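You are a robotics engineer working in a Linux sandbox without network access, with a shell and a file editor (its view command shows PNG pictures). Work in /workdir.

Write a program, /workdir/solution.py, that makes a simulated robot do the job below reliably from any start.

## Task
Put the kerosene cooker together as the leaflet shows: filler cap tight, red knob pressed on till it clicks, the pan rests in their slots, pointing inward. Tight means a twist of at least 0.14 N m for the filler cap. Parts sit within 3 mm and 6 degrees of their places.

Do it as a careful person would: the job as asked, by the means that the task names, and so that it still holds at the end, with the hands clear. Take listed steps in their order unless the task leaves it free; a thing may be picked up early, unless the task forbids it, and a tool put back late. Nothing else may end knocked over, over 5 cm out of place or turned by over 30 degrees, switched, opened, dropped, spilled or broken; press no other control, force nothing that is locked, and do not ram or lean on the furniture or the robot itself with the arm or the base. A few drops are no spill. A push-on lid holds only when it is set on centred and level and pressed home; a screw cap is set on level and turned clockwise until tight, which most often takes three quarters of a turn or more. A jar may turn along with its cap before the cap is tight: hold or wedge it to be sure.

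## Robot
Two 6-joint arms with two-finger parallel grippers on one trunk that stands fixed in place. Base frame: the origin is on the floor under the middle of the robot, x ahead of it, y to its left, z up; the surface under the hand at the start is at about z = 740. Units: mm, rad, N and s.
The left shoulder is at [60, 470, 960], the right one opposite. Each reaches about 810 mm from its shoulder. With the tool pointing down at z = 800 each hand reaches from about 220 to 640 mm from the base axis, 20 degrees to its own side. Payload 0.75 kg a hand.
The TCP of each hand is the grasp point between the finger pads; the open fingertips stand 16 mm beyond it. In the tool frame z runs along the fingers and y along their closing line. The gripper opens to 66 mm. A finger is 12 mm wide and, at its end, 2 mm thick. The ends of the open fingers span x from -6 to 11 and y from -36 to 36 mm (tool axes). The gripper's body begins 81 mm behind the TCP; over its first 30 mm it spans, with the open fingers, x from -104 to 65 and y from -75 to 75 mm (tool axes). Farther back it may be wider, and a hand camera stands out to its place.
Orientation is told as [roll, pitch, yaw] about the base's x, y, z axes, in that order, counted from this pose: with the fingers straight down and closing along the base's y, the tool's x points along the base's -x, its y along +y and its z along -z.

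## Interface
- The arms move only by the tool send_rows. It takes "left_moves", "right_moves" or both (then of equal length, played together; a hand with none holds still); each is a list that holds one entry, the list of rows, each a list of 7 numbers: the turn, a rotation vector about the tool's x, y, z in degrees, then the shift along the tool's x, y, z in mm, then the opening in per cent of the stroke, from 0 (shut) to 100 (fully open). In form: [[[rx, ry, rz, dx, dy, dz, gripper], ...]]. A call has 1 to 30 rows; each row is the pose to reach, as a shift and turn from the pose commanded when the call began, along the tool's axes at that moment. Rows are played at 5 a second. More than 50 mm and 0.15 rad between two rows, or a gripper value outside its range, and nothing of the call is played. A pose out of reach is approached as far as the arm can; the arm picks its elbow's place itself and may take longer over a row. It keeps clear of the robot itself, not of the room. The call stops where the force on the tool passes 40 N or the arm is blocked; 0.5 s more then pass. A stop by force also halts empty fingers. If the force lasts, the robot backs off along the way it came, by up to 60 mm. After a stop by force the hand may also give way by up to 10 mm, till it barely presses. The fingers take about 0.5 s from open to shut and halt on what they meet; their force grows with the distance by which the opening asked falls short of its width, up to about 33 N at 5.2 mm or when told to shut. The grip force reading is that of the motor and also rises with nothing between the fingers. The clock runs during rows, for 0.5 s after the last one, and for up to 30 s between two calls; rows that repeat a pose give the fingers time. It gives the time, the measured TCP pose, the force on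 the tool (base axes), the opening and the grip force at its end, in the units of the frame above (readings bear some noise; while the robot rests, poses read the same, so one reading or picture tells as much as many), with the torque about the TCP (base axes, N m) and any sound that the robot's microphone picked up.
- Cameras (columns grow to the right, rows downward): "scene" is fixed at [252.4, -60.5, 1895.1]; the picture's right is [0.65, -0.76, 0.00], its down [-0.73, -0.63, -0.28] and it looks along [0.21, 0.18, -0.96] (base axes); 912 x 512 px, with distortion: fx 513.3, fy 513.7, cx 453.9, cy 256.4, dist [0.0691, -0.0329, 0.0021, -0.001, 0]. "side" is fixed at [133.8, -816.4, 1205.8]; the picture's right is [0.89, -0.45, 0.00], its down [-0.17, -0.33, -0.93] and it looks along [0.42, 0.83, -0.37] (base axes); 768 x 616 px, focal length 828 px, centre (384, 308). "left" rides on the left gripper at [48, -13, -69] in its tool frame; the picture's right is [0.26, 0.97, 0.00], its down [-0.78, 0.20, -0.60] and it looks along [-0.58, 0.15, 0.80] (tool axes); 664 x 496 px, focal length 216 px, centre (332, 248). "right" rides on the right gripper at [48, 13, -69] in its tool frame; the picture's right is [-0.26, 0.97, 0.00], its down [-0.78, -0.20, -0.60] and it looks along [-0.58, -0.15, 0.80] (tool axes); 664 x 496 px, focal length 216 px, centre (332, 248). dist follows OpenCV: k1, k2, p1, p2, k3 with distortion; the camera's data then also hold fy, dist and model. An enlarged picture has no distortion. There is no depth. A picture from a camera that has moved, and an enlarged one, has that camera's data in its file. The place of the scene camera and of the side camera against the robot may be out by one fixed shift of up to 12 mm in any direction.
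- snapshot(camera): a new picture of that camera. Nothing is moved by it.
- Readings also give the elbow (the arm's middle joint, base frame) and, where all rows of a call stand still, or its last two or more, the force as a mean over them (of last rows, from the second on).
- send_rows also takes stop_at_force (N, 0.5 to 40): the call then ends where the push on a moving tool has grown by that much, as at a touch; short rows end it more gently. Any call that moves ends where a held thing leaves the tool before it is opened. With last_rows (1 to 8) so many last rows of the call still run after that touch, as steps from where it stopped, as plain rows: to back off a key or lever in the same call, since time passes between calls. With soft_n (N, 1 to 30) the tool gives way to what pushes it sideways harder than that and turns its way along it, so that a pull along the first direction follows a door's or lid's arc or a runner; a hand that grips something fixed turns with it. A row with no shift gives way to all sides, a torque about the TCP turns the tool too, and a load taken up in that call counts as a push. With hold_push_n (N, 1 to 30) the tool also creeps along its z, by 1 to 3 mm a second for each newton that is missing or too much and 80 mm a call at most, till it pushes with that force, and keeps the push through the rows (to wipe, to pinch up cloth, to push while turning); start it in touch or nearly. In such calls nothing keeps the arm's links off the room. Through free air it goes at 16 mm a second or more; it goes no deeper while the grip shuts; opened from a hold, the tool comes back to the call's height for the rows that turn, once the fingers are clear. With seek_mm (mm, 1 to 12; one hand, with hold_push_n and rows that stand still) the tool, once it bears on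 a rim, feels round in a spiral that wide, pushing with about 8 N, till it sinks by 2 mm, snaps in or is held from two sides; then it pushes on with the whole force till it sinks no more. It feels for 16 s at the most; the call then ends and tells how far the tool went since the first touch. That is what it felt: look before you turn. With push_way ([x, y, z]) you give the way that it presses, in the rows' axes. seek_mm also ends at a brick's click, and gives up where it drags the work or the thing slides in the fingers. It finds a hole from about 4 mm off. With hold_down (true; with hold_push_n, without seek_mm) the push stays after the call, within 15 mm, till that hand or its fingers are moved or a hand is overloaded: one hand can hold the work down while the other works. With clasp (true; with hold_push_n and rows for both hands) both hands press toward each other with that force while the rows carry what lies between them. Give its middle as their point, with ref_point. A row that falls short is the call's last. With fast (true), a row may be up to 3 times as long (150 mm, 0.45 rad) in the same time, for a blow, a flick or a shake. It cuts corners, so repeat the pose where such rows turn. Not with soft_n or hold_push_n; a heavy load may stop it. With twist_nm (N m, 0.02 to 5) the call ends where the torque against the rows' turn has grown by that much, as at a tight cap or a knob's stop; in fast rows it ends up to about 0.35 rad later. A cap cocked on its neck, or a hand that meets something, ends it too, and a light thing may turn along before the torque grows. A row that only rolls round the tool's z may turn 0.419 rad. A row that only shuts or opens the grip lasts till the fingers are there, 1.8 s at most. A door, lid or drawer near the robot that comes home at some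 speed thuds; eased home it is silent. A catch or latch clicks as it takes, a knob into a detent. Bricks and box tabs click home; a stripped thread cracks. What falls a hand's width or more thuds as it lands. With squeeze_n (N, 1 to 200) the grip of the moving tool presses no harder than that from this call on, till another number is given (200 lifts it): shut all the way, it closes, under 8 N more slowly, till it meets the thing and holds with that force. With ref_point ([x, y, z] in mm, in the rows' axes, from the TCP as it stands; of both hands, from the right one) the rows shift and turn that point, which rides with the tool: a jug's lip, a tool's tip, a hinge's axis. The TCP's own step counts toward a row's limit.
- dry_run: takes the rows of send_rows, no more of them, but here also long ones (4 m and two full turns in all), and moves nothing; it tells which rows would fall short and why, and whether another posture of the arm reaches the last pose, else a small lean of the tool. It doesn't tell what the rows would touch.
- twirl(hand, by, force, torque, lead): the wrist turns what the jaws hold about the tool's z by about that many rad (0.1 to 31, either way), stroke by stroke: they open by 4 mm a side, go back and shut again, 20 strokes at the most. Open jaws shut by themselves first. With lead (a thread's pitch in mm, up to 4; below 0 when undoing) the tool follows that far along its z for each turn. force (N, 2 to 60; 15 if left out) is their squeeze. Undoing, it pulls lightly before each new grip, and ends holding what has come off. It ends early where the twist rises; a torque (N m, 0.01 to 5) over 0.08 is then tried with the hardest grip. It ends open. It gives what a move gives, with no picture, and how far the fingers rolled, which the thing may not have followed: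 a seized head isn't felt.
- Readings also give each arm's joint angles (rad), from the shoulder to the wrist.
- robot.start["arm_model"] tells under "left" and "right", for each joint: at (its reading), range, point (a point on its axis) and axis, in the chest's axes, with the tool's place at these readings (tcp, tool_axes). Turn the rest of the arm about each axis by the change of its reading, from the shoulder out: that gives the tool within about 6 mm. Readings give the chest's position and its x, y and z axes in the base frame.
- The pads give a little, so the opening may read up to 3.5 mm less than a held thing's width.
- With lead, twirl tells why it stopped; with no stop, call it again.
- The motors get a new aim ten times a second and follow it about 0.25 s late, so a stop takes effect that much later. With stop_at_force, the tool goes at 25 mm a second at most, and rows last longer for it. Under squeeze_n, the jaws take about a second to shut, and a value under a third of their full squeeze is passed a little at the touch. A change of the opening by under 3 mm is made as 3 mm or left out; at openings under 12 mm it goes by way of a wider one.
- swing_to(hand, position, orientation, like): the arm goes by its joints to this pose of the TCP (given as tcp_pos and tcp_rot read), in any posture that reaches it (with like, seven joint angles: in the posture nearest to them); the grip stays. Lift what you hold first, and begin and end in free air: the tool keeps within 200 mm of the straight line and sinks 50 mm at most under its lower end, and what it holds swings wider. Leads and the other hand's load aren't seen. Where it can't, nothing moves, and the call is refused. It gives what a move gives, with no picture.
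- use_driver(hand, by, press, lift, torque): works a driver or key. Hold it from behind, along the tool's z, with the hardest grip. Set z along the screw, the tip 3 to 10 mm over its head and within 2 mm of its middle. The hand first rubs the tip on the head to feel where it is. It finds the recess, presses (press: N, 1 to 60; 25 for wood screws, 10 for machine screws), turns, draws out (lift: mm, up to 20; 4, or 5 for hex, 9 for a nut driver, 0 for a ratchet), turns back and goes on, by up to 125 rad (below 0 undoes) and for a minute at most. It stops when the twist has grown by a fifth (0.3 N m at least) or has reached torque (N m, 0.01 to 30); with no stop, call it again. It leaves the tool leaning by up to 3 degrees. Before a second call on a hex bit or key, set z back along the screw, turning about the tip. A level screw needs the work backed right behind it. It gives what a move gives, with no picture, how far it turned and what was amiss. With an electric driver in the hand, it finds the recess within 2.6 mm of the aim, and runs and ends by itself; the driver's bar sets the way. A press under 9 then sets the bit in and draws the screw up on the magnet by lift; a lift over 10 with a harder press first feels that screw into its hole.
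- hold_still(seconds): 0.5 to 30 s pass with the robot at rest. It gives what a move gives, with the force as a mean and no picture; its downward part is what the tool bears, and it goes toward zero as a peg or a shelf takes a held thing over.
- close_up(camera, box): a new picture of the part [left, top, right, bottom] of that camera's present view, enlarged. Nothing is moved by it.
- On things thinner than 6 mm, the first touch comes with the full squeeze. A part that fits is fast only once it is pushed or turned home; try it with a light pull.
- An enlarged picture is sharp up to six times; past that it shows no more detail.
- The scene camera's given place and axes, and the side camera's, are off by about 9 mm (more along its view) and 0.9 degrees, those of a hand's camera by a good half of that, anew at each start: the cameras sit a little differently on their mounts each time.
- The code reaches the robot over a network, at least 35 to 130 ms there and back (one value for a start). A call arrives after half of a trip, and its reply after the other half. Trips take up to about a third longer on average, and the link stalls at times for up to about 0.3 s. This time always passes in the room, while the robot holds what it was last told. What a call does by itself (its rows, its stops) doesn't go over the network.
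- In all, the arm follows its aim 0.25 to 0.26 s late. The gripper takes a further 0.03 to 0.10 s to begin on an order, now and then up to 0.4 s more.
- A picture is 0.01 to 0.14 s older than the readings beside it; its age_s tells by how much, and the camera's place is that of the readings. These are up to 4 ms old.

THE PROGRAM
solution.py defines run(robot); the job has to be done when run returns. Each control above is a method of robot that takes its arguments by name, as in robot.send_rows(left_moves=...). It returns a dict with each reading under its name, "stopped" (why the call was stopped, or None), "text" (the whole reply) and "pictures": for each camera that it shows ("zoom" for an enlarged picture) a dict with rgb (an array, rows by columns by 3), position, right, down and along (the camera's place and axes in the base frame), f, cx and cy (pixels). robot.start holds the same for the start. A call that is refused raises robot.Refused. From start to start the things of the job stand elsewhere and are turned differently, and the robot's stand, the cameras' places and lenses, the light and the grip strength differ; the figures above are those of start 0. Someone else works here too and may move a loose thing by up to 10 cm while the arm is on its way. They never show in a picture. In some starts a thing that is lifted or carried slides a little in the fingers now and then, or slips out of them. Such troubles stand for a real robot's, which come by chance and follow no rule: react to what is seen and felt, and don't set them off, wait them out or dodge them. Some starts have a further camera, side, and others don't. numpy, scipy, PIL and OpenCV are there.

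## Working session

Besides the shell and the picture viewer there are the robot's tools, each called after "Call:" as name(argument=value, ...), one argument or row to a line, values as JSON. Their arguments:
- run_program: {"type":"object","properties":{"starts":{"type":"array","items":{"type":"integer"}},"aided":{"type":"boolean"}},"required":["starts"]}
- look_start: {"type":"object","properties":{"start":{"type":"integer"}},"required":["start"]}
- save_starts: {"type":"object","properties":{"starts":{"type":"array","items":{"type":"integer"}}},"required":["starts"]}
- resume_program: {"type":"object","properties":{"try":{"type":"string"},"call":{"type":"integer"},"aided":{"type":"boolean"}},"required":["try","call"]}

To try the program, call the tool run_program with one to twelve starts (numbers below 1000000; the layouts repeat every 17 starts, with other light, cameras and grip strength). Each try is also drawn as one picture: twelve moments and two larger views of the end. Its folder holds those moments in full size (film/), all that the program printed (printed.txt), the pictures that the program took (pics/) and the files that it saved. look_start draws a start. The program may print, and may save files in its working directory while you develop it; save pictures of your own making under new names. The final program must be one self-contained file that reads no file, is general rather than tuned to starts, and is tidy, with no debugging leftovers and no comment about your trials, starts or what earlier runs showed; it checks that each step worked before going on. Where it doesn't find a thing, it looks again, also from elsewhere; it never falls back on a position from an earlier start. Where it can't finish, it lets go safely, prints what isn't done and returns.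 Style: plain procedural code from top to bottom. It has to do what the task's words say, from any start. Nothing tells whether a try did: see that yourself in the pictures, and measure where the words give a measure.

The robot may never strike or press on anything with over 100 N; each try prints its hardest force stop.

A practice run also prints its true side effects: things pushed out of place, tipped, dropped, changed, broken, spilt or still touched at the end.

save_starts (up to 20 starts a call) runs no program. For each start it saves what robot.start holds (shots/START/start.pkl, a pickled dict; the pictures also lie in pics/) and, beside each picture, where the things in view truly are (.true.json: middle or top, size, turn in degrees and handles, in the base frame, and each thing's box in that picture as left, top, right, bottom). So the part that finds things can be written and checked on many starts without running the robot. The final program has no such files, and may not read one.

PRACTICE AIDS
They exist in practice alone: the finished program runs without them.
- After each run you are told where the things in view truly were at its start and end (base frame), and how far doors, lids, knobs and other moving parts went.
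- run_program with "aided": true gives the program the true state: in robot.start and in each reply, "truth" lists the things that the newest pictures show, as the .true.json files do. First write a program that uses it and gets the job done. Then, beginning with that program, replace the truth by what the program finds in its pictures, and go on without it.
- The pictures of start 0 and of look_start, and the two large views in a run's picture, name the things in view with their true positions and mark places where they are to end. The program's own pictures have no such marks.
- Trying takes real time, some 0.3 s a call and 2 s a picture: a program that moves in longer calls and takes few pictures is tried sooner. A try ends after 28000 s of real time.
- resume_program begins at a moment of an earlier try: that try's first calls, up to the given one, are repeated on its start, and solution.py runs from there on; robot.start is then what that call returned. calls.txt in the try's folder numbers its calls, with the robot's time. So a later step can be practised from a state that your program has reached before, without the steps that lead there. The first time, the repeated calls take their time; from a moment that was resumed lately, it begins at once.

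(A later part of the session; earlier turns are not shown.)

```bash
cd /workdir && cat src/g_plan.py
```

```text
# ---------------------------------------------------------------- room to move

def box_points(outline, half_width, pitch=15):
    """Points on the faces of a prism, from its outline in the tool's x and z."""
    ring = np.vstack([np.linspace(a, b, int(norm(np.subtract(a, b)) / pitch) + 1, endpoint=False)
                      for a, b in zip(outline, outline[1:] + outline[:1])])
    return np.array([(x, y, z) for x, z in ring for y in np.linspace(-half_width, half_width, int(2 * half_width / pitch) + 2)])


HAND_POINTS = np.vstack([
    box_points(oblong(-22, 22, -100, -70), 76), box_points(oblong(22, 36, -101, -94), 60),
    box_points(oblong(-26, 24, -215, -100), 24, 20), box_points(oblong(43, 67, -94, -70), 25),
    box_points([(-104, -100), (-26, -112), (-26, -148), (-114, -126)], 31)])
FINGER_POINTS = np.array([(x, y, z) for z, x0, x1, y1 in ((16, -2.4, 7.5, 1.7), (4, -6, 10, 6.6), (-10, -11, 13, 12.4),
                                                           (-25, -15, 16, 18.5), (-44, -23, 31, 28), (-60, -23, 30, 28))
                          for x in (x0, (x0 + x1) / 2, x1) for y in (y1 / 6, y1)])
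COLUMNS = {kind: [(0, 0, FOOTPRINTS[kind], 2 * SHAPES[kind]["middle"][2])] for kind in SHAPES}
COLUMNS["ring"] = [(0, 0, 97, 13)]
COLUMNS["rest"] = [(x, 0, 7, 35) for x in np.linspace(-26, 26, 6)]
COLUMNS["tank"] = [(0, 0, 117, 48), (0, 0, 52, 90), (*NECK, 13, 82), (*PIN, 4, 74), (*PIN, 14, 61), (118, 0, 10, 61)] + [
    (95 * np.cos(a), 95 * np.sin(a), 11, 177) for a in np.radians(POSTS)]


def columns_of(things):
    """Upright columns that cover the things: x, y, radius and the height of the top."""
    columns = [(*moved(thing["pose"], (x, y, 0))[:2], radius, thing["pose"][2, 3] + top)
               for thing in things for x, y, radius, top in COLUMNS[thing["kind"]]]
    return np.reshape(columns, (-1, 4))


def clearance(arm, tools, opening, columns, carried=np.zeros((0, 3))):
    """For a stack of tool poses, how far hand, forearm and carried points stay from columns, table, leaflet and stand."""
    fingers = np.vstack([(FINGER_POINTS + (0, opening / 2, 0)) * (1, side, 1) for side in (-1, 1)])
    points = np.vstack([fingers, carried, HAND_POINTS]) @ tools[:, :3, :3].transpose(0, 2, 1) + tools[:, None, :3, 3]
    wrists = tools[:, :3, 3] - arm["links"][2] * tools[:, :3, 2]
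    back = unit(arm["shoulder"] - wrists)
    forearm = [wrists + along * back + aside * np.cross(back, UP) - (0, 0, 35 - along / 8)
               for along in range(0, 280, 20) for aside in (-30, -10, 10, 30)]
    x, y, z = np.concatenate([points, np.stack(forearm, 1)], 1).T
    room = np.minimum(off_leaflet(x, y, z), np.maximum(x - 185, z - 845))
    room[len(fingers):] = np.minimum(room, z - TABLE)[len(fingers):]
    for middle_x, middle_y, radius, top in columns:
        room = np.minimum(room, np.maximum(np.hypot(x - middle_x, y - middle_y) - radius, z - top))
    return room.min(0)


def lifted(arm, pose, height):
    """The pose raised by so much, and leaning toward the shoulder or away from it as little as the joints ask."""
    axis, leans = unit(np.cross(pose[:3, 3] - arm["shoulder"], UP)), np.radians(np.arange(-60, 61, 2))
    poses = np.tile(shift(z=height) @ pose, (len(leans), 1, 1))
    poses[:, :3, :3] = rotation(np.outer(leans, axis)) @ pose[:3, :3]
    joints = true_joints(arm, poses)
    return poses[np.argmin(abs(joints - np.clip(joints, LOWEST, HIGHEST))[:, 1:5].sum(1) + 0.05 * abs(leans))]


def slid_by(thing):
    """How far a held part has sunk in the fingers."""
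    return moved(inv(thing["grip"]), PADS)[2] - HOLDS[thing["kind"]][0][2]


def travel(job, arm, goal, opening=None, watchful=False):
    """Go up, across above everything, and down to the goal, with a new opening from the top on.

    If watchful, a part that has slid on the way up is not taken across.
    """
    start, columns = tool_pose(arm), columns_of(standing(job))
    carried = moved(arm["holds"]["grip"], SHAPES[arm["holds"]["kind"]]["corners"][::3]) if arm["holds"] else np.zeros((0, 3))
    for height in np.arange(max(start[2, 3], goal[2, 3]), 1200, 15):
        first, last = [true_joints(arm, lifted(arm, pose, height - pose[2, 3])) for pose in (start, goal)]
        count = int(abs((last - first) * (16, 12, 12, 8, 8, 8)).max()) + 2
        across = [shift(*arm["errors"][18:21]) @ chain(arm, joints)[6] for joints in np.linspace(first, last, count)]
        fine = np.array([pose for a, b in zip(across, across[1:]) for pose in [a] + between(a, b, 15)])
        if clearance(arm, fine, max(arm["opening"], opening or 0), columns, carried).min() > 28:
            break
    up, down = [[lifted(arm, pose, rise) for rise in np.arange(height - pose[2, 3], 0, -25)[1:]] + [lifted(arm, pose, 0)]
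                for pose in (start, goal)]
    for leg in np.array_split([lifted(arm, start, 0)] * (not up[1:]) + up[-2::-1], 2 if watchful and up[2:] else 1):
        drive(job, arm, [reading_for(arm, pose) for pose in leg])
        if watchful:
            look(job, arm)
            say("slid %.1f" % slid_by(arm["holds"]))  # DEBUG
            if slid_by(arm["holds"]) > 4:
                raise Trouble(f"the {arm['holds']['name']} slides in the fingers")
    arm["opening"] = opening or arm["opening"]
    drive(job, arm, [reading_for(arm, pose) for pose in across + down])


def park(job, arm):
    """Take the arm out of the other's way and out of the scene camera's view."""
    side = np.sign(arm["shoulder"][1])
    goal = shift(300, 660 * side, 1070) @ spin(0.67 * side) @ spin(np.pi, (0, 1, 0))
    if norm(tool_pose(arm)[:3, 3] - goal[:3, 3]) > 60:
        travel(job, arm, goal)


def park_arms(job, but=None):
    for arm in job["arms"].values():
        if arm is not but:
            park(job, arm)


def nearest_arm(job, place):
    return min(job["arms"].values(), key=lambda arm: norm(arm["shoulder"] - place))


def viewpoint(job, arm, thing, turn):
    """The lowest pose of the tool, turned aside by so much, from which its camera has a free view of a thing."""
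    middle = moved(thing["pose"], SHAPES[thing["kind"]]["middle"])
    beside = shift(*middle) @ spin(np.angle(flat(middle - arm["shoulder"])) + turn) @ shift(-35) @ spin(np.pi, (0, 1, 0))
    for height in range(90, 270, 20):
        tool = lifted(arm, beside, height)
        view = arm["mount"] @ inv(tool)
        sight = moved(view, [middle])
        if (cast(bodies_of(standing(job, but=[thing]), view), unit(sight))[0][0] > norm(sight)
                and clearance(arm, tool[None], 66, columns_of(standing(job)))[0] > 25):
            break
    return tool


def inspect(job, thing):
    """Where it is in doubt how a part lies on the table, look from two sides; the guess that explains most edges wins."""
    if thing["seat"] is not None or not set(thing["may be"]) & set(OBLONG):
        return
    arm, gains, fits = nearest_arm(job, thing["pose"][:3, 3]), 0, []
    guesses = [(kind, thing["pose"] @ spin(np.radians(angle)))
               for kind in thing["may be"] for angle in range(0, 360, 30 if kind in OBLONG else 360)]
    park_arms(job, but=arm)
    for turn in (-0.75, 0.75):
        travel(job, arm, viewpoint(job, arm, thing, turn), 66)
        picture, view = look(job, arm, doubtful=[thing]), view_of(arm)
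        others = finger_bodies(arm) + bodies_of(standing(job, but=[thing]), view)
        results = [fit(picture, [(SHAPES[kind], view @ pose)], others, view @ pose, spread((0, 0, 12 * (kind in OBLONG)), (7, 7, 1.5)))
                   for kind, pose in guesses]
        gains += np.array([result["length"].sum() * (result["score"] - 0.4) for result in results])
        fits.append(results)
    kind, pose = guesses[gains.argmax()]
    best = max((results[gains.argmax()] for results in fits), key=lambda result: result["score"] * result["length"].sum())
    say("\nINSPECT", thing["name"], kind, "%.2f" % best["score"], best["step"] * (57, 57, 57, 1, 1, 1), [(guesses[i][0], int(i), round(gains[i])) for i in np.argsort(-gains)[:4]])  # DEBUG
    if best["score"] < (0.36 if "sleeve" in kind else 0.5):
        job["false finds"].append(pose[:2, 3])
        thing["pose"] = None
        raise Trouble(f"the {thing['name']} is not where it seemed to be")
    thing["kind"], thing["pose"], thing["may be"] = kind, pose @ pose_of(best["step"] * (0, 0, 1, 1, 1, 0)), []


def survey(job):
    """Find anew every thing that is in no hand, with the scene camera."""
    park_arms(job)
    picture = enlarged_picture(job, "scene", job["scene"])
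    known = [(thing, thing["pose"]) for thing in standing(job) if thing["kind"] != "tank" and thing["seat"] is None]
    tank = job["things"]["tank"]["pose"]
    for thing in job["things"].values():
        thing["pose"] = None
    find_top(job, picture)
    find_tank(job, picture, ALL_TURNS if tank is None else heading(tank) + ALL_TURNS / 4)
    for thing, pose in known:
        if judge(job, picture, model_of(job, thing), pose, spread((0, 0, 1), (2, 2, 0)))[0] > 0.25:
            thing["pose"] = pose
    for thing in missing_parts(job) if job["scene"] is not None else ():
        suspect(thing)
    find_missing(job, picture)
    job["scene"] = picture["view"]


def search_from_above(job):
    """Sweep the table with the hand cameras till every thing is found, and the fingers have shown well against it."""
    for arm in job["arms"].values():
        side = np.sign(arm["shoulder"][1])
        for x, y, yaw in ((400, 380, 0.2), (290, 330, 0.3), (450, 170, 0.5), (260, 100, 0.6)):
            lacking = missing_parts(job) or job["things"]["tank"]["pose"] is None
            if lacking or arm["fitted"] < WELL_FITTED:
                travel(job, arm, shift(x, side * y, 1000) @ spin(-side * yaw) @ spin(np.pi, (0, 1, 0)), 44)
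                look(job, arm)
            if lacking:
                find_missing(job, dict(enlarged_picture(job, arm["hand"], view_of(arm)), fingers=finger_bodies(arm)))
        park(job, arm)


# ---------------------------------------------------------------- choosing grips and routes
# For each kind: the point between the pads in the part's frame, the width there, and the opening to come and go with.

HOLDS = {"cap": ((0, 0, 11), 34, 50), "knob": ((0, 0, 14), 22, 38), "narrow sleeve": ((0, 0, 55), 40, 58),
         "spreader": ((0, 0, 18.5), 13, 32), "wide sleeve": ((0, 0, 51), 58, 66), "drum": ((0, 46.6, 64), 3, 17),
         "ring": ((0, 70, 7.5), 48, 64), "rest": ((6, 0, 22), 10, 40), "tank": ((95, 0, 135), 17.6, 40),
         "lying cap": ((2, 0, 17), 34, 50), "upturned cap": ((0, 0, 10.5), 34, 50), "lying knob": ((2, 0, 10.5), 21, 38),
         "upturned knob": ((0, 0, 11), 21, 38), "lying narrow sleeve": ((15, 0, 20), 40, 58), "lying wide sleeve": ((14, 0, 29), 58, 66),
         "lying drum": ((29, 46.4, 44), 3, 20), "upended rest": ((2, 0, 25), 10, 34), "left-side rest": ((-9, 0, 9), 35, 52),
         "right-side rest": ((-9, 0, 9), 35, 52)}

# For each kind: its seat on what bears it, and the heights above that seat at which it meets something on its way in.
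SEATS = {"cap": shift(*NECK, 72), "knob": shift(*PIN, 62), "narrow sleeve": shift(z=79), "spreader": shift(z=68),
         "wide sleeve": shift(z=79), "drum": shift(z=79), "ring": shift(z=165), "rest": shift(59, 0, 4)}
ENTRIES = {"cap": (10,), "knob": (12,), "narrow sleeve": (11,), "spreader": (7,), "wide sleeve": (92, 7), "drum": (92, 7),
           "ring": (12,), "rest": (14,)}
MARGINS = np.array([0.1, 0.05, 0.05, 0.1, 0.1, 0.15])


def grip_at(kind, place, flip, tilt):
    """The tool's pose in the part's frame: at a place round it, turned, and tilted about the closing line."""
    pads = (1.2, 0, 11) if kind == "cap" else PADS
    return spin(place) @ shift(*HOLDS[kind][0]) @ spin(flip) @ spin(np.pi + tilt, (0, 1, 0)) @ inv(shift(*pads))


def grips_for(kind):
    limit = {"ring": 24, "drum": 32, "tank": 40}.get(kind, 56 if kind in FALLEN else 48)
    tilts, places = np.radians(range(-limit, limit + 1, 8)), np.radians({"ring": range(0, 120, 10), "tank": POSTS}.get(kind, [0]))
    flips = (0, np.pi) if kind in (*NOT_ROUND, *FALLEN, "drum") else (0,)
    grips = np.array([grip_at(kind, place, flip, tilt) for place in places for flip in flips for tilt in tilts])
    return grips[grips[:, 0, 2] < -0.7] if kind == "lying drum" else grips


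def same_poses(kind, pose):
    """The poses at which the part looks as it does at this one."""
    step = 120 if kind == "ring" else 15 if kind not in OBLONG else 180 if kind.endswith(("sleeve", "drum")) else 360
    return np.array([pose @ spin(np.radians(angle)) for angle in range(0, 360, step)])


def starts_for(thing):
    """The poses in which a part may be taken, with their costs; a rest turns between the fingers when they close on it askew."""
    if thing["kind"] != "rest" or thing["seat"] is not None:
        return same_poses(thing["kind"], thing["pose"]), 0.0
    middle, skews = shift(*HOLDS["rest"][0]), np.radians([0, -15, 15, -30, 30, -42, 42])
    return np.array([thing["pose"] @ middle @ spin(skew) @ inv(middle) for skew in skews]), 4 * abs(skews)[:, None]


def seats_for(job, thing):
    """The poses at which the part may be put on."""
    things, kind, base = job["things"], thing["upright"], bearer_of(job, thing)["pose"]
    if kind == "cap":
        return base @ np.array([SEATS[kind], SEATS[kind] @ spin(np.pi)])
    if kind == "rest":
        slots = [base @ spin(angle) @ SEATS[kind] for angle in np.radians(SLOTS)]
        taken = [other["pose"] for other in things.values() if other["kind"] == kind and other["done"]]
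        return np.array([slot for slot in slots if all(norm(slot - pose) > 30 for pose in taken)])
    return same_poses(kind, (things["narrow sleeve"]["pose"] if kind == "spreader" else base) @ SEATS[kind])


def rise_of(kind):
    """How far the hand has to rise from its grip till the fingertips are above the part."""
    return 2 * SHAPES[kind]["middle"][2] - HOLDS[kind][0][2] + 7


def grip_costs(job, arm, thing, poses, grips, entry=0):
    """For each pose of a part and each grip, how awkward it is to work there; infinite where it cannot be done."""
    kind, tools = thing["kind"], (poses[:, None] @ grips).reshape(-1, 4, 4)
    joints = np.stack([true_joints(arm, shift(z=height) @ tools) for height in (0, max(rise_of(kind), entry) + 12)])
    spare = np.minimum(joints - LOWEST, HIGHEST - joints).min(0)
    tilt = np.arccos(np.clip(-tools[:, 2, 2], -1, 1))
    costs = 2 * tilt + 0.1 * abs(joints[0, :, 5]) + 4 * np.maximum(0.4 - spare[:, 2], 0)
    margin = max(1 - 0.4 * job["caution"], 0.2) if thing["grip"] is None else -0.3
    costs[(spare < margin * MARGINS).any(1) | (tilt > (0.1 if entry and kind == "cap" else 1))] = np.inf
    fine, columns = np.flatnonzero(np.isfinite(costs)), columns_of(standing(job, but=with_mounted(job, thing)))
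    for some in np.array_split(fine, len(fine) // 200 + 1) if len(fine) else ():
        room = clearance(arm, tools[some], HOLDS[kind][2], columns)
        costs[some] += np.where(room > 2 * margin, 10 / (abs(room) + 2), np.inf)
    return costs.reshape(len(poses), len(grips))


def plan_move(job, thing, goals, entry=0, extra=0.0):
    """The cheapest way to take a part to one of the goals, which may have extra costs."""
    plans = []
    for arm in job["arms"].values():
        if thing["grip"] is None:
            grips, (starts, skewed) = grips_for(thing["kind"]), starts_for(thing)
            taking = grip_costs(job, arm, thing, starts, grips) + skewed
        else:
            grips, starts = inv(thing["grip"])[None], [None]
            taking = np.array([[0 if arm["holds"] is thing else np.inf]])
        usable = np.flatnonzero(np.isfinite(taking.min(0)))
        if len(usable) and len(goals):
            costs = taking.min(0)[usable] + grip_costs(job, arm, thing, goals, grips[usable], entry) + np.reshape(extra, (-1, 1))
            goal, grip = np.unravel_index(costs.argmin(), costs.shape)
            plans.append({"cost": costs.min(), "arm": arm, "start": starts[taking[:, usable[grip]].argmin()],
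                          "grip": grips[usable[grip]], "goal": goals[goal]})
    return min(plans, key=lambda plan: plan["cost"], default={"cost": np.inf})


def slots_in_reach(job, ring):
    """Whether the pan rests can be put into a ring at this pose."""
    slots = np.array([ring @ spin(angle) @ SEATS["rest"] for angle in np.radians(SLOTS)])
    costs = [grip_costs(job, arm, new_thing("rest"), slots, grips_for("rest"), ENTRIES["rest"][0]) for arm in job["arms"].values()]
    return np.isfinite(costs).any((0, 2)).all()


def free_spots(job, thing, avoid=()):
    """Poses on the table, twelve at each place, where the part is clear of all things and of the columns to avoid."""
    grid = table_grid()[32:-32:12, ::10].reshape(-1, 3)
    size, room = FOOTPRINTS[thing["kind"]], off_leaflet(*grid.T)
    for x, y, radius, _ in [*columns_of(standing(job, but=[thing])), *avoid]:
        room = np.minimum(room, norm(grid[:, :2] - (x, y), axis=1) - radius)
    near = np.min([norm(grid[:, :2] - arm["shoulder"][:2], axis=1) for arm in job["arms"].values()], 0) < 620
    places = grid[near & (room > size + 28) & (inside_top(job, grid) > max(size + 8, 45)), :2]
    return np.reshape([on_table(*place, yaw) for place in places for yaw in np.radians(range(0, 360, 30))], (-1, 4, 4))


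def plan_hand_over(job, thing, goals, kind):
    """The cheapest way to set a part down, as it lies or turned into the given kind, where a hand can take it anew.

    That next grip is to serve for the goals, or else to slant enough for another quarter turn.
    """
    then = thing if kind == thing["kind"] else dict(thing, kind=kind)
    spots = free_spots(job, then)
    grips, onward = grips_for(kind), np.full(len(spots), np.inf)
    for arm in job["arms"].values():
        leaving = (np.where(grips[:, 0, 2] < -0.6, 0, np.inf) if kind in FALLEN
                   else grip_costs(job, arm, then, goals, grips, ENTRIES[kind][0]).min(0))
        if then is not thing and kind not in FALLEN:
            leaving = np.minimum(leaving, 6)
        usable = np.isfinite(leaving)
        if usable.any() and len(spots):
            onward = np.minimum(onward, (grip_costs(job, arm, then, spots, grips[usable]) + leaving[usable]).min(1))
    if kind not in NOT_ROUND:
        onward = np.repeat(onward.reshape(-1, 12).min(1), 12)
    if then is not thing:
        spots = spots @ inv(SHAPES[thing["kind"]]["tip"])
    return plan_move(job, thing, spots[np.isfinite(onward)], extra=onward[np.isfinite(onward)])


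def plan_aside(job, thing, place, distance, avoid=()):
    """The cheapest way to set a part down on a free spot at about this distance from a place."""
    spots = free_spots(job, thing, avoid)
    extra = abs(norm(spots[:, :2, 3] - place[:2], axis=1) - distance) / 80
    near = extra < extra.min(initial=9) + 3
    return plan_move(job, thing, spots[near], extra=extra[near])


# ---------------------------------------------------------------- choosing where the tank is to stand
# Here places and directions on the table are complex numbers.

TRAIL = 190.0
EASY_REACH = {"cap": 520, "knob": 560, "ring": 530, "rest": 505}


def flat(point):
    return point[0] + 1j * point[1]


def stance_of(pose):
    return flat(pose[:, 3]), flat(pose[:, 0])


def towed(middle, facing, post, way):
    """Where the tank ends when the post at this angle is drawn along a straight way; it trails behind like a cart."""
    out = facing * np.exp(1j * post)
    off = np.angle(out * np.conj(way))
    turn = np.exp(1j * (2 * np.arctan(np.tan(off / 2) * np.exp(-abs(way) / TRAIL)) - off))
    return middle + way + HOLDS["tank"][0][0] * out * (1 - turn), facing * turn


def towed_pose(pose, post, way):
    middle, facing = towed(*stance_of(pose), post, way)
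    return on_table(middle.real, middle.imag, np.angle(facing))


def strain(job, parts, middle, facing, caution):
    """How hard it is to put these parts on a tank that stands so; a drag counts about 1.

    With caution, the seats are to be nearer, and the tank is to leave more room round the first part.
    """
    total = caution * (parts[0]["seat"] is None) * np.maximum(250 - abs(middle - flat(parts[0]["pose"][:, 3])), 0) / 60
    for thing in parts:
        kind, costs = thing["upright"], []
        seat = middle + facing * {"cap": flat(NECK), "knob": flat(PIN)}.get(kind, 0)
        for arm in job["arms"].values():
            shoulder = flat(arm["shoulder"])
            away = thing["pose"] is not None and abs(flat(thing["pose"][:, 3]) - shoulder) > (570 if kind == "cap" else 660)
            beyond = np.maximum(abs(seat - shoulder) - EASY_REACH.get(kind, 560) + 25 * caution, 0)
            handing = (20 if kind == "ring" else 2.5) * (1 + 2 * caution)
            costs.append((beyond / 35) ** 3 * (1 if kind in ("cap", "knob") else 0.4) + away * handing)
        total = total + np.min(costs, 0)
    return total


def drags_from(job, middle, facing, loose):
    """All drags from this stance: post, way, stance reached, cost, and which of the loose things are in the way."""
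    post, off, length = [grid.ravel() for grid in np.meshgrid(np.radians(POSTS), np.radians(range(-120, 121, 20)), range(40, 290, 30))]
    way = length * facing * np.exp(1j * (post + off))
    middles, facings = towed(middle, facing, post, way * np.linspace(0, 1, 7)[:, None])
    wrists = middles[::3] + facings[::3] * np.exp(1j * post) * np.reshape((95, 140, 185), (3, 1, 1))
    spans = np.array([abs(wrists - flat(arm["shoulder"])) for arm in job["arms"].values()])
    overhang = np.maximum(117 - inside_top(job, np.stack([middles[-1].real, middles[-1].imag], -1)), 0)
    fine = ((spans > 270) & (spans < 550)).all(2).any((0, 1)) & (overhang <= 35 * job["things"]["knob"]["done"]) & (middles[-1].real < 590)
    middles, facings, length = middles[:, fine, None], facings[:, fine, None], length[fine]
    spots, sizes = np.array([flat(thing["pose"][:, 3]) for thing in loose]), [FOOTPRINTS[thing["kind"]] for thing in loose]
    gaps = np.minimum(abs(middles - spots) - 117, abs(middles + facings * PIN[0] - spots) - 12) - sizes
    in_way = gaps[1:].min(0) < np.minimum(14 + length[:, None] / 15, gaps[0] - 1)
    costs = 0.7 + length / 300 + (off[fine] / 2) ** 2 + overhang[fine] / 12
    return post[fine], way[fine], middles[-1, :, 0], facings[-1, :, 0], costs, in_way


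def grip_for_drag(job, post, way):
    """The arm and the grip on this post that serve best all along the way, and the poses that the tank passes."""
    tank = job["things"]["tank"]
    passed = np.array([towed_pose(tank["pose"], post, way * part) for part in np.linspace(0, 1, 9)])
    grips = np.split(grips_for("tank"), 3)[np.argmin(abs(np.radians(POSTS) - post))]
    costs = np.array([grip_costs(job, arm, tank, passed[::4], grips).sum(0) for arm in job["arms"].values()])
    hand, grip = np.unravel_index(costs.argmin(), costs.shape)
    return {"cost": costs.min(), "arm": job["arms"][HANDS[hand]], "grip": grips[grip], "post": post, "way": way, "passed": passed}


def plan_drag(job, parts, caution):
    """The first of the drags that bring the tank within reach for these parts at the least cost; None where it is best left."""
    tank = job["things"]["tank"]
    loose = standing(job, but=with_mounted(job, tank))
    tolls = np.array([thing["toll"] for thing in loose])
    queue, cheapest = [(0, 0, *stance_of(tank["pose"]), np.zeros(len(loose), bool), None)], {}
    best, best_drag, count = strain(job, parts, *stance_of(tank["pose"]), caution) - 0.6, None, 0
    while queue and queue[0][0] < best:
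        cost, _, middle, facing, cleared, first = heappop(queue)
        total = cost + strain(job, parts, middle, facing, caution)
        if first and total < best and np.isfinite(grip_for_drag(job, *first[:2])["cost"]):
            best, best_drag = total, first
        posts, ways, middles, facings, costs, in_way = drags_from(job, middle, facing, loose)
        costs = cost + costs + (in_way & ~cleared) @ tolls
        for i in np.flatnonzero(costs < best):
            cell = (middles[i].real // 30, middles[i].imag // 30, np.angle(facings[i]) // 0.3)
            if costs[i] < cheapest.get(cell, np.inf) - 0.1:
                cheapest[cell], count = costs[i], count + 1
                heappush(queue, (costs[i], count, middles[i], facings[i], cleared | in_way[i], first or (posts[i], ways[i], in_way[i])))
    say("\ndrag total %.1f" % best, count)  # DEBUG
    if best_drag is None:
        return None
    return dict(grip_for_drag(job, *best_drag[:2]), blockers=[thing for thing, hit in zip(loose, best_drag[2]) if hit])
```

```bash
cd /workdir && cat src/h_work.py src/i_mount.py
```

```text
# ---------------------------------------------------------------- taking and setting down

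def goal_of(arm, target, offset, height):
    """The tool's pose at which it, or the part that it holds, is at an offset from the target, and raised by the height."""
    pose = shift(z=height) @ (target["pose"] @ offset if target else offset)
    return pose @ inv(arm["holds"]["grip"]) if arm["holds"] else pose


def working_point(arm):
    return arm["holds"]["grip"][:3, 3] if arm["holds"] else PADS


def align(job, arm, target, offset, height, mm):
    """Move, look and correct till the hand is that near to its goal."""
    for attempt in range(6):
        settle(job, arm, goal_of(arm, target, offset, height), 0.8 * mm, working_point(arm))
        look(job, arm, target)
        miss, angle = miss_of(arm, goal_of(arm, target, offset, height), working_point(arm))
        say("miss", miss, "%.1f" % np.degrees(angle))  # DEBUG
        if norm(miss * (1, 1, 0.5)) < mm * (1 + attempt / 4) and angle < 0.015 * (1 + mm):
            return
    raise Trouble(f"the {arm['hand']} hand does not come to its place")


def take(job, arm, thing, grip):
    """Close the fingers on a thing, with the tool at this pose in the thing's frame."""
    _, width, opening = HOLDS[thing["kind"]]
    ready, rise = (grip @ shift(z=-30), 0) if thing["kind"] == "lying drum" else (grip, rise_of(thing["kind"]) + 10)
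    park_arms(job, but=arm)
    travel(job, arm, goal_of(arm, thing, ready, rise + 30), opening)
    look(job, arm, thing)
    align(job, arm, thing, ready, rise, min((opening - width) / 4, 3))
    align(job, arm, thing, grip, 0, 1.6)
    set_opening(job, arm, 0)
    say("width", arm["width"])  # DEBUG
    if not holds_firmly(arm, thing):
        raise Trouble(f"the fingers missed the {thing['name']}")


def holds_firmly(arm, thing):
    width = HOLDS[thing["kind"]][1]
    return max(width - 5, 0.3) < arm["width"] < width + 4


def pick_up(job, thing, plan):
    arm, turn = plan["arm"], inv(thing["pose"]) @ plan["start"]
    take(job, arm, thing, turn @ plan["grip"])
    off = step_of(inv(tool_pose(arm)) @ thing["pose"] @ turn @ plan["grip"])
    thing["grip"], thing["seat"], arm["holds"] = pose_of(off * (0, 1, 0, 1, 0, 1)) @ inv(plan["grip"]), None, thing
    thing["fitted"] = 0
    glide(job, arm, shift(z=rise_of(thing["kind"]) + 10) @ tool_pose(arm), 8)
    look(job, arm)


def release(job, arm, opening, kind):
    """Open the fingers where they are, and rise above the kind of thing that they held."""
    drive(job, arm, [arm["joints"]])
    set_opening(job, arm, opening)
    glide(job, arm, lifted(arm, tool_pose(arm), rise_of(kind) + 12), 8)


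def set_down(job, arm, spot):
    """Stand the held part on the table."""
    thing, kind = arm["holds"], arm["holds"]["kind"]
    travel(job, arm, goal_of(arm, None, spot, 45))
    look(job, arm)
    align(job, arm, None, spot, 20 if thing["fitted"] is None else 12, 4)
    creep(job, arm, goal_of(arm, None, spot, -2), working_point(arm), 4)
    pose, thing["grip"], arm["holds"] = tool_pose(arm) @ thing["grip"], None, None
    if lean(spot) > 1:
        pose, thing["kind"] = pose @ SHAPES[kind]["tip"], FALLEN[kind][0]
        suspect(thing)
    thing["pose"] = on_table(*pose[:2, 3], heading(pose))
    release(job, arm, HOLDS[kind][2], thing["kind"])
    look(job, arm, thing)


def move_part(job, thing, plan):
    """Take a part to another spot on the table."""
    if not np.isfinite(plan["cost"]):
        raise Trouble(f"there is no way to move the {thing['name']}")
    say("\n==== move", thing["name"], thing["kind"], plan["arm"]["hand"], plan["goal"][:2, 3], "%.1f" % plan["cost"], "lean %.0f" % np.degrees(lean(plan["goal"])), "tilt %.0f" % np.degrees(np.arccos(min(1, -plan["grip"][2, 2]))))  # DEBUG
    if thing["grip"] is None:
        pick_up(job, thing, plan)
    set_down(job, plan["arm"], plan["goal"])


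def drag_tank(job, drag):
    """Clear the way, then draw the tank along by a post, turning the hand as the tank turns."""
    tank, arm, grip = job["things"]["tank"], drag["arm"], drag["grip"]
    way = np.vstack([columns_of([dict(tank, pose=pose)]) for pose in drag["passed"]])
    for thing in drag["blockers"]:
        inspect(job, thing)
        plan = plan_aside(job, thing, nearest_arm(job, thing["pose"][:3, 3])["shoulder"], 430, way)
        if not np.isfinite(plan["cost"]):
            thing["toll"] += 6
            return
        move_part(job, thing, plan)
    say("\n==== drag", arm["hand"], np.round(drag["way"]), drag["passed"][-1][:2, 3])  # DEBUG
    take(job, arm, tank, grip)
    goal, sag = flat(moved(drag["passed"][-1] @ grip, PADS)), arm["sag"]
    for _ in range(int(abs(drag["way"]) / 12) + 5):
        pads = flat(moved(tool_pose(arm), PADS))
        if abs(goal - pads) < 8 or abs(pads - flat(moved(tank["pose"] @ grip, PADS))) > 7:
            break
        step = (goal - pads) * min(20 / abs(goal - pads), 1)
        glide(job, arm, towed_pose(tank["pose"], drag["post"], step) @ grip, 8)
        put(job, tank, towed_pose(tank["pose"], drag["post"], flat(moved(tool_pose(arm), PADS)) - pads))
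        look(job, arm, tank)
        say("at", tank["pose"][:2, 3], "%.0f" % np.degrees(heading(tank["pose"])), step_of(inv(tank["pose"] @ grip) @ tool_pose(arm)) * (57, 57, 57, 1, 1, 1), arm["width"])  # DEBUG
    arm["sag"] = sag
    release(job, arm, HOLDS["tank"][2], "tank")
    look(job, arm, tank)


# ---------------------------------------------------------------- mounting
# For some kinds: the height above the seat to which the hand takes the part, and how much higher it may be let go.

LAST_WAY = {"cap": (4.5, 3.6), "knob": (3, 3.6), "ring": (0, 7), "rest": (0, 3.6)}


def insert(job, arm, bearer, seat):
    """Carry the held part to its seat and let it down; where it is held up on a rim, try again a little aside."""
    thing = arm["holds"]
    entries, (stop, drop) = ENTRIES[thing["kind"]], LAST_WAY.get(thing["kind"], (-1, 3.6))
    travel(job, arm, goal_of(arm, bearer, seat, entries[0] + 40), watchful=True)
    look(job, arm, bearer)
    for height in entries[:-1]:
        align(job, arm, bearer, seat, height + 10, 2)
    for attempt in range(5):
        aim = shift(*min(attempt, 1.5) * np.array([np.cos(2.2 * attempt), np.sin(2.2 * attempt)])) @ seat
        align(job, arm, bearer, aim, entries[-1] + 9, 1.6)
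        creep(job, arm, goal_of(arm, bearer, aim, stop), working_point(arm), 1.2)
        look(job, arm, bearer)
        above = -miss_of(arm, goal_of(arm, bearer, aim, stop), working_point(arm))[0][2]
        say("\nabove %.1f" % above, tr(job["robot"], thing["kind"].split()[0]) * int(above > 3.6))  # DEBUG
        if above < drop:
            return
    raise Trouble(f"the {thing['name']} does not go down")


def screw_down(job, arm, cap, offset):
    """Turn the cap clockwise, in strokes that keep the hand clear of the posts, till the twist rises twice running."""
    middle, stops = arm["aim"], 0
    for stroke in range(24):
        stopped = send(job, arm, between(arm["aim"], middle @ spin(0.6), 5), twist_nm=0.2)
        stops = stops + 1 if "torque" in str(stopped) else 0
        say("stroke", stroke, stops, arm["width"])  # DEBUG
        if not holds_firmly(arm, cap):
            raise Trouble("the cap left the fingers")
        if stops == 2:
            return True
        set_opening(job, arm, HOLDS["cap"][2])
        send(job, arm, between(arm["aim"], middle @ spin(-0.6), 5, 0.14))
        put(job, cap, shift(z=-np.clip(cap["seat"][2, 3] - SEATS["cap"][2, 3], 0, 0.38)) @ cap["pose"])
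        if stroke % 2:
            align(job, arm, job["things"]["tank"], offset @ spin(-0.6), 1, 2)
            drive(job, arm, [arm["joints"]])
            middle = arm["aim"] @ spin(0.6)
        set_opening(job, arm, 0)
    return False


def press_home(job, arm, knob):
    """Press on the knob with the shut fingertips, harder and harder, till it clicks."""
    tip, sag = (2.5, 0, 16), arm["sag"]
    pose = shift(*moved(knob["pose"], (0, 0, 22))) @ frame(tool_pose(arm)[:3, :3]) @ inv(shift(*tip))
    set_opening(job, arm, 0)
    settle(job, arm, shift(z=12) @ pose, 1.5, tip)
    creep(job, arm, shift(z=3) @ pose, tip, 1.5)
    for force in range(8, 31, 2):
        if "snap" in job["heard"] or norm(miss_of(arm, pose, tip)[0] * (1, 1, 0.8)) > 6.5:
            break
        press(job, arm, pose, tip, force)
        say("press", arm["push"], miss_of(arm, pose, tip)[0])  # DEBUG
    arm["sag"] = sag
    glide(job, arm, lifted(arm, tool_pose(arm), 20), 8)
    set_opening(job, arm, 66)
    return "snap" in job["heard"]


def sits_right(job, arm, thing, leeway=1.0):
    """Look at a part that was put on, and note how it truly sits; tells whether that is as it should."""
    picture = look(job, arm, bearer_of(job, thing), doubtful=with_mounted(job, thing))
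    pose = measure(job, arm, picture, thing)
    if pose is None:
        for lost in with_mounted(job, thing):
            lost["seat"], lost["pose"], lost["done"] = None, None, False
        return False
    off = step_of(inv(thing["pose"]) @ pose)
    say("\nSEATED", thing["name"], leeway, off * (57, 57, 57, 1, 1, 1))  # DEBUG
    limits = leeway * np.array([min(2.3 / FOOTPRINTS[thing["kind"]], 0.08), 0.09, 3, 2.5])
    right = ((norm(off[:2]), abs(off[2]), norm(off[3:5]), off[5]) < limits).all()
    put(job, thing, thing["pose"] @ pose_of(off * ((0, 0, 1, 1, 1, 0) if right else 1)))
    return right


def seat_at(job, thing, pose):
    thing["kind"], thing["pose"], thing["seat"] = thing["upright"], pose, inv(job["things"]["tank"]["pose"]) @ pose


def still_sits(job, thing):
    """Go and look at a part on the cooker."""
    arm = nearest_arm(job, job["things"]["tank"]["pose"][:3, 3])
    park_arms(job, but=arm)
    travel(job, arm, viewpoint(job, arm, thing, 0), 66)
    return sits_right(job, arm, thing, 1.5)


def review(job):
    """Check that the parts that sit loosely on the cooker have stayed in place; the spreader speaks for the sleeve under it."""
    things = job["things"]
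    for name in PARTS[3 if things["spreader"]["done"] else 2:]:
        things[name]["done"] = things[name]["done"] and still_sits(job, things[name])


def mount(job, thing, plan):
    """Pick a part up, put it on, make it fast and check it; a cap that is on its neck already is only tightened."""
    bearer, arm, kind, job["heard"] = bearer_of(job, thing), plan["arm"], thing["kind"], ""
    say("\n==== mount", thing["name"], arm["hand"], "%.1f" % plan["cost"], "tilt %.0f" % np.degrees(np.arccos(min(1, -plan["grip"][2, 2]))))  # DEBUG
    if kind == "cap" and thing["seat"] is not None:
        seat = inv(bearer["pose"]) @ plan["goal"]
        take(job, arm, thing, inv(thing["pose"]) @ plan["goal"] @ plan["grip"])
    else:
        pick_up(job, thing, plan)
        plan = plan_move(job, thing, seats_for(job, thing), ENTRIES[kind][0])
        if not np.isfinite(plan["cost"]):
            raise Trouble(f"the {thing['name']} sits awry in the fingers")
        seat = inv(bearer["pose"]) @ plan["goal"]
        insert(job, arm, bearer, seat)
        thing["grip"] = arm["holds"] = None
        seat_at(job, thing, shift(z=6 * (kind == "cap")) @ bearer["pose"] @ seat)
    fast = kind != "cap" or screw_down(job, arm, thing, seat @ grip_at("cap", 0, 0, 0))
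    release(job, arm, HOLDS[kind][2], kind)
    if kind == "knob":
        fast = press_home(job, arm, thing)
    seat_at(job, thing, bearer["pose"] @ seat)
    thing["done"] = sits_right(job, arm, thing) and fast


# ---------------------------------------------------------------- the job

def to_do(job):
    return [job["things"][name] for name in PARTS if not job["things"][name]["done"]]


def make_room(job, thing, seat):
    """Take a part nearer to the arm that serves its seat; if it is hemmed in, take a neighbour away."""
    place = thing["pose"][:3, 3]
    neighbours = [other for other in standing(job, but=[thing, job["things"]["tank"]])
                  if other["seat"] is None and norm(other["pose"][:3, 3] - place) < 130 + FOOTPRINTS[other["kind"]]]
    for other in [thing] + sorted(neighbours, key=lambda other: norm(other["pose"][:3, 3] - place) - FOOTPRINTS[other["kind"]]):
        inspect(job, other)
        plan = plan_aside(job, other, nearest_arm(job, seat[:3, 3])["shoulder"], 430, [(*place[:2], 110, 0)] * (other is not thing))
        if np.isfinite(plan["cost"]):
            return move_part(job, other, plan)
    raise Trouble(f"the {thing['name']} cannot be reached")


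def advance(job, thing):
    """Do the next thing that this part needs: uncover its seat, bring the tank within reach, right it, hand it over, or mount it."""
    things, number = job["things"], PARTS.index(thing["name"])
    for later in [things[name] for name in PARTS[:number:-1] if things[name]["seat"] is not None and thing["upright"] != "rest"]:
        later["done"] = False
        move_part(job, later, plan_aside(job, later, nearest_arm(job, later["pose"][:3, 3])["shoulder"], 430))
    if things["ring"]["seat"] is None:
        drag = plan_drag(job, [things[name] for name in PARTS[number:6 if number < 6 else None]], job["caution"])
        if drag:
            return drag_tank(job, drag)
    goals = seats_for(job, thing)
    if thing["kind"] == "ring" and job["caution"] < 3 and not slots_in_reach(job, goals[0]):
        job["caution"] += 1
        return None
    inspect(job, thing)
    if thing["kind"] in FALLEN:
        plan = plan_hand_over(job, thing, goals, FALLEN[thing["kind"]][0])
    else:
        plan = plan_move(job, thing, goals, ENTRIES[thing["kind"]][0])
        if np.isfinite(plan["cost"]):
            job["caution"] = 0
            return mount(job, thing, plan)
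    if not np.isfinite(plan["cost"]):
        plan = plan_hand_over(job, thing, goals, thing["kind"])
    if np.isfinite(plan["cost"]):
        return move_part(job, thing, plan)
    job["caution"] = min(job["caution"] + 1, 3)
    return make_room(job, thing, goals[0]) if job["caution"] == 3 else None


def free_hands(job):
    """Stand on the table what the hands still hold, and open them."""
    for arm in job["arms"].values():
        thing, arm["sag"] = arm["holds"], np.zeros(6)
        if thing and holds_firmly(arm, thing):
            move_part(job, thing, plan_aside(job, thing, (tool_pose(arm) @ thing["grip"])[:3, 3], 0))
        elif thing:
            thing["pose"] = thing["grip"] = arm["holds"] = None
        if arm["opening"] == 0:
            set_opening(job, arm, arm["width"] + 16)


def take_stock(job, thing):
    """Free the hands and find everything anew; if this part is nowhere on the table, it may have fallen onto its seat."""
    free_hands(job)
    survey(job)
    search_from_above(job)
    if job["things"]["tank"]["pose"] is None:
        raise Trouble("the tank is not to be found")
    review(job)
    if thing["pose"] is None and thing is to_do(job)[0]:
        for seat in seats_for(job, thing)[:3 if thing["upright"] == "rest" else 1]:
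            seat_at(job, thing, shift(z=6 * (thing["upright"] == "cap")) @ seat)
            thing["done"] = still_sits(job, thing) and thing["kind"] not in ("cap", "knob")
            if thing["pose"] is not None:
                return
        thing["patience"] -= 8
        raise Trouble(f"the {thing['name']} is not to be found")


def run(robot):
    robot = Logged(robot)  # DEBUG
    job = {"robot": robot, "scene": None, "heard": "", "caution": 0, "false finds": [],
           "arms": {hand: new_arm(robot.start, hand) for hand in HANDS}, "things": {name: new_thing(name) for name in ("tank",) + PARTS}}
    unsure = True
    if RESUME: job = resumed(robot, *RESUME)  # DEBUG
    while to_do(job) and to_do(job)[0]["patience"] > 0:
        thing = to_do(job)[0]
        thing["patience"] -= 1
        checkpoint(job); robot.save()  # DEBUG
        try:
            if unsure or thing["pose"] is None:
                take_stock(job, thing)
            else:
                advance(job, thing)
            unsure = False
            if not to_do(job):
                review(job)
        except (Trouble, robot.Refused) as trouble:
            print(f"Setback with the {thing['name']}: {trouble}.")
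            say("\nTROUBLE", robot.n, trouble)  # DEBUG
            unsure = True
            suspect(thing)
            if debug_stop(job): return  # DEBUG
    for finish in (free_hands, park_arms):
        try:
            finish(job)
        except (Trouble, robot.Refused) as trouble:
            print(f"Setback at the end: {trouble}.")
    robot.save()  # DEBUG
    if to_do(job):
        print("Not done:", ", ".join(thing["name"] for thing in to_do(job)))
```

```bash
cd /workdir && cat tmp/simplan.py && cat dev/b.sh dev/logger.py dev/t.py
```

```text
exec(open('/workdir/dev/lab.py').read())
import copy
EDGE={0:254,1:263,2:315,3:259,4:249,5:254,6:252,7:260,8:255,9:220,10:260,11:247,12:255,13:259,14:214,15:216,16:311}
def tilt(pl): return int(round(np.degrees(np.arccos(np.clip(-(pl['goal']@pl['grip'])[2,2],-1,1)))))
out=[]
def move_part(job,thing,plan):
    if not np.isfinite(plan['cost']): raise Trouble('no way '+thing['name'])
    thing['pose']=plan['goal']; out.append('mv %s %s%d'%(thing['name'],plan['arm']['hand'][0],tilt(plan)))
def drag_tank(job,drag):
    tank=job['things']['tank']
    way=np.vstack([columns_of([dict(tank,pose=pose)]) for pose in drag['passed']])
    for thing in drag['blockers']:
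        plan=plan_aside(job,thing,nearest_shoulder(job,thing['pose'][:3,3]),430,way)
        if not np.isfinite(plan['cost']): thing['toll']+=6; out.append('toll '+thing['name']); return
        move_part(job,thing,plan)
    put(job,tank,drag['passed'][-1]); out.append('DRAG %s %d-> %s %d'%(drag['arm']['hand'][0],abs(drag['way']),tank['pose'][:2,3].round(),np.degrees(heading(tank['pose']))))
def mount(job,thing,plan):
    tank=job['things']['tank']
    thing['pose']=plan['goal']; thing['seat']=inv(tank['pose'])@plan['goal']; thing['done']=True
    out.append('%s %s%d %.1f'%(thing['name'][:4],plan['arm']['hand'][0],tilt(plan),plan['cost']))
def sim(s):
    job=true_job(s); edge=EDGE[s]; out.clear()
    job['top']=ConvexHull([(edge,-640),(900,-640),(900,640),(edge,640)]).equations
    for n in range(40):
        thing=next((job['things'][name] for name in PARTS if not job['things'][name]['done']),None)
        if thing is None: break
        try: advance(job,thing)
        except Trouble as t: out.append('!!%s'%t)
    else: out.append('!!!!FAIL')
    return n
if __name__=='__main__':
    for s in map(int,sys.argv[1:]):
        t=time.time(); n=sim(s); print(s,'steps',n,'%.0fs'%(time.time()-t),' | '.join(out),flush=True)
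#!/bin/bash
# b.sh MAXTROUBLES [run call] : debug build of the whole program
cd /workdir; R=None; [ -n "$2" ] && R="('$2',$3)"
(cat src/[a-y]_*.py; echo; cat dev/logger.py; echo "MAXTROUBLES=$1; RESUME=$R") > solution.py; python3 -m py_compile solution.py
import pickle, time
np.set_printoptions(suppress=True,precision=1,linewidth=250)
SAID=open('said.txt','w'); LOOKS={}
def say(*a): print(*a,end=' | ',file=SAID,flush=True)
def remember(job,arm,picture):
    v=view_of(arm); LOOKS[job['robot'].n]=dict(hand=arm['hand'],view=v,mount=arm['mount'],width=arm['width'],tool=tool_pose(arm),read=arm['read'],held=(arm['holds']['kind'],arm['holds']['grip']) if arm['holds'] else None,things=[(t['kind'],t['pose']) for t in standing(job)])
class Logged:
    def __init__(s,robot): s.robot=robot; s.start=robot.start if 'left' in robot.start['pictures'] and 'right' in robot.start['pictures'] else pickle.load(open('/workdir/shots/15/start.pkl','rb')); s.Refused=robot.Refused; s.log=[]; s.r=robot.start; s.truth=robot.start.get('truth'); s.tag=None; s.n=0; ROBOT.append(s)
    def __getattr__(s,name):
        def call(**k):
            r=getattr(s.robot,name)(**k); s.n+=1
            if 't' in r: s.r=r
            if r.get('truth'): s.truth=r['truth']
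            for key in r:
                if 'sound' in key or 'heard' in key or 'micro' in key: say('SOUND',s.n,key,r[key])
            if r.get('stopped'): say('STOP',s.n,r['stopped'])
            s.log.append(dict(n=s.n,name=name,tag=s.tag,args=k,reply={a:b for a,b in r.items() if a!='pictures'},pics={c:{a:b for a,b in p.items() if a!='rgb'} for c,p in r['pictures'].items()}))
            return r
        return call
    def save(s): pickle.dump(s.log,open('log.pkl','wb')); pickle.dump(LOOKS,open('looks.pkl','wb'))
def new_job(robot):
    return {'robot':robot,'scene':None,'heard':'','arms':{h:new_arm(robot.start,h) for h in HANDS},'things':{n:new_thing(n) for n in ('tank',)+PARTS}}
import copy,traceback
STATES={}
def checkpoint(job):
    STATES[job['robot'].n+job.get('base',0)]=copy.deepcopy({k:(v if k!='arms' else {h:dict(a) for h,a in v.items()}) for k,v in job.items() if k!='robot'}); pickle.dump(STATES,open('states.pkl','wb')); say('\nCHECKPOINT',job['robot'].n+job.get('base',0))
def resumed(robot,run,n):
    import glob
    job=pickle.load(open(glob.glob('/workdir/runs/'+run+'*/states.pkl')[0],'rb'))[n]; job['robot']=robot; job['base']=n; job.setdefault('heard',''); [take_reading(a,robot.robot.start) for a in job['arms'].values() if a['hand']+'_tcp_pos' in robot.robot.start]; return job
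def tr(robot,word): return [(t['centre'],t['yaw'],t['tilt'],t['foot_top_z']) for t in robot.truth or [] if word in t['name']]
def rep(r): say({k:v for k,v in r.items() if k not in('pictures','text','truth') and not k.startswith(('left','chest')) and 'joint' not in k and 'elbow' not in k})

TROUBLES=[0]
def debug_stop(job):
    TROUBLES[0]+=1; job['robot'].save(); return TROUBLES[0]>=MAXTROUBLES
VERB=False
_run=run
def run(robot):
    try: _run(robot)
    except Exception:
        say('\nTROUBLE CRASH',traceback.format_exc()[-300:].replace('\n',' ')); print(traceback.format_exc()); ROBOT[0].save()
ROBOT=[]
# t.py RUN : one compact line per start
import sys,glob,re
for d in sorted(glob.glob('/workdir/runs/'+sys.argv[1]+'*'),key=lambda d:int(d.split('start')[1])):
    out=''
    try: text=open(d+'/said.txt',errors='ignore').read()
    except OSError: continue
    for l in text.split('\n'):
        w=l.split(' | ')[0].split()
        if l.startswith('CHECKPOINT'): out+=' @'+w[1]
        elif l.startswith('==== mount'): out+=' '+w[2][:4]+w[-4][0].upper()+(w[-1] if w[-1]!='0' else '')
        elif l.startswith('==== move'): out+=' mv-'+w[2][:4]
        elif l.startswith('==== drag'): out+=' drag'
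        elif l.startswith('===='): out+=' '+'-'.join(w[1:3])
        elif l.startswith('above') and float(w[1])>3.6: out+='^'+w[1]
        elif l.startswith('TROUBLE'): out+=' [!'+' '.join(w[1:])[:330 if 'CRASH' in l else 75]+']'
    print(d[14:],out)
    sl=[float(x) for x in re.findall(r'slid (-?[\d.]+)',text)]; print('    slid>3:',[x for x in sl if x>3],open(d+'/printed.txt').read().strip().split('\n')[-1][:100])
```

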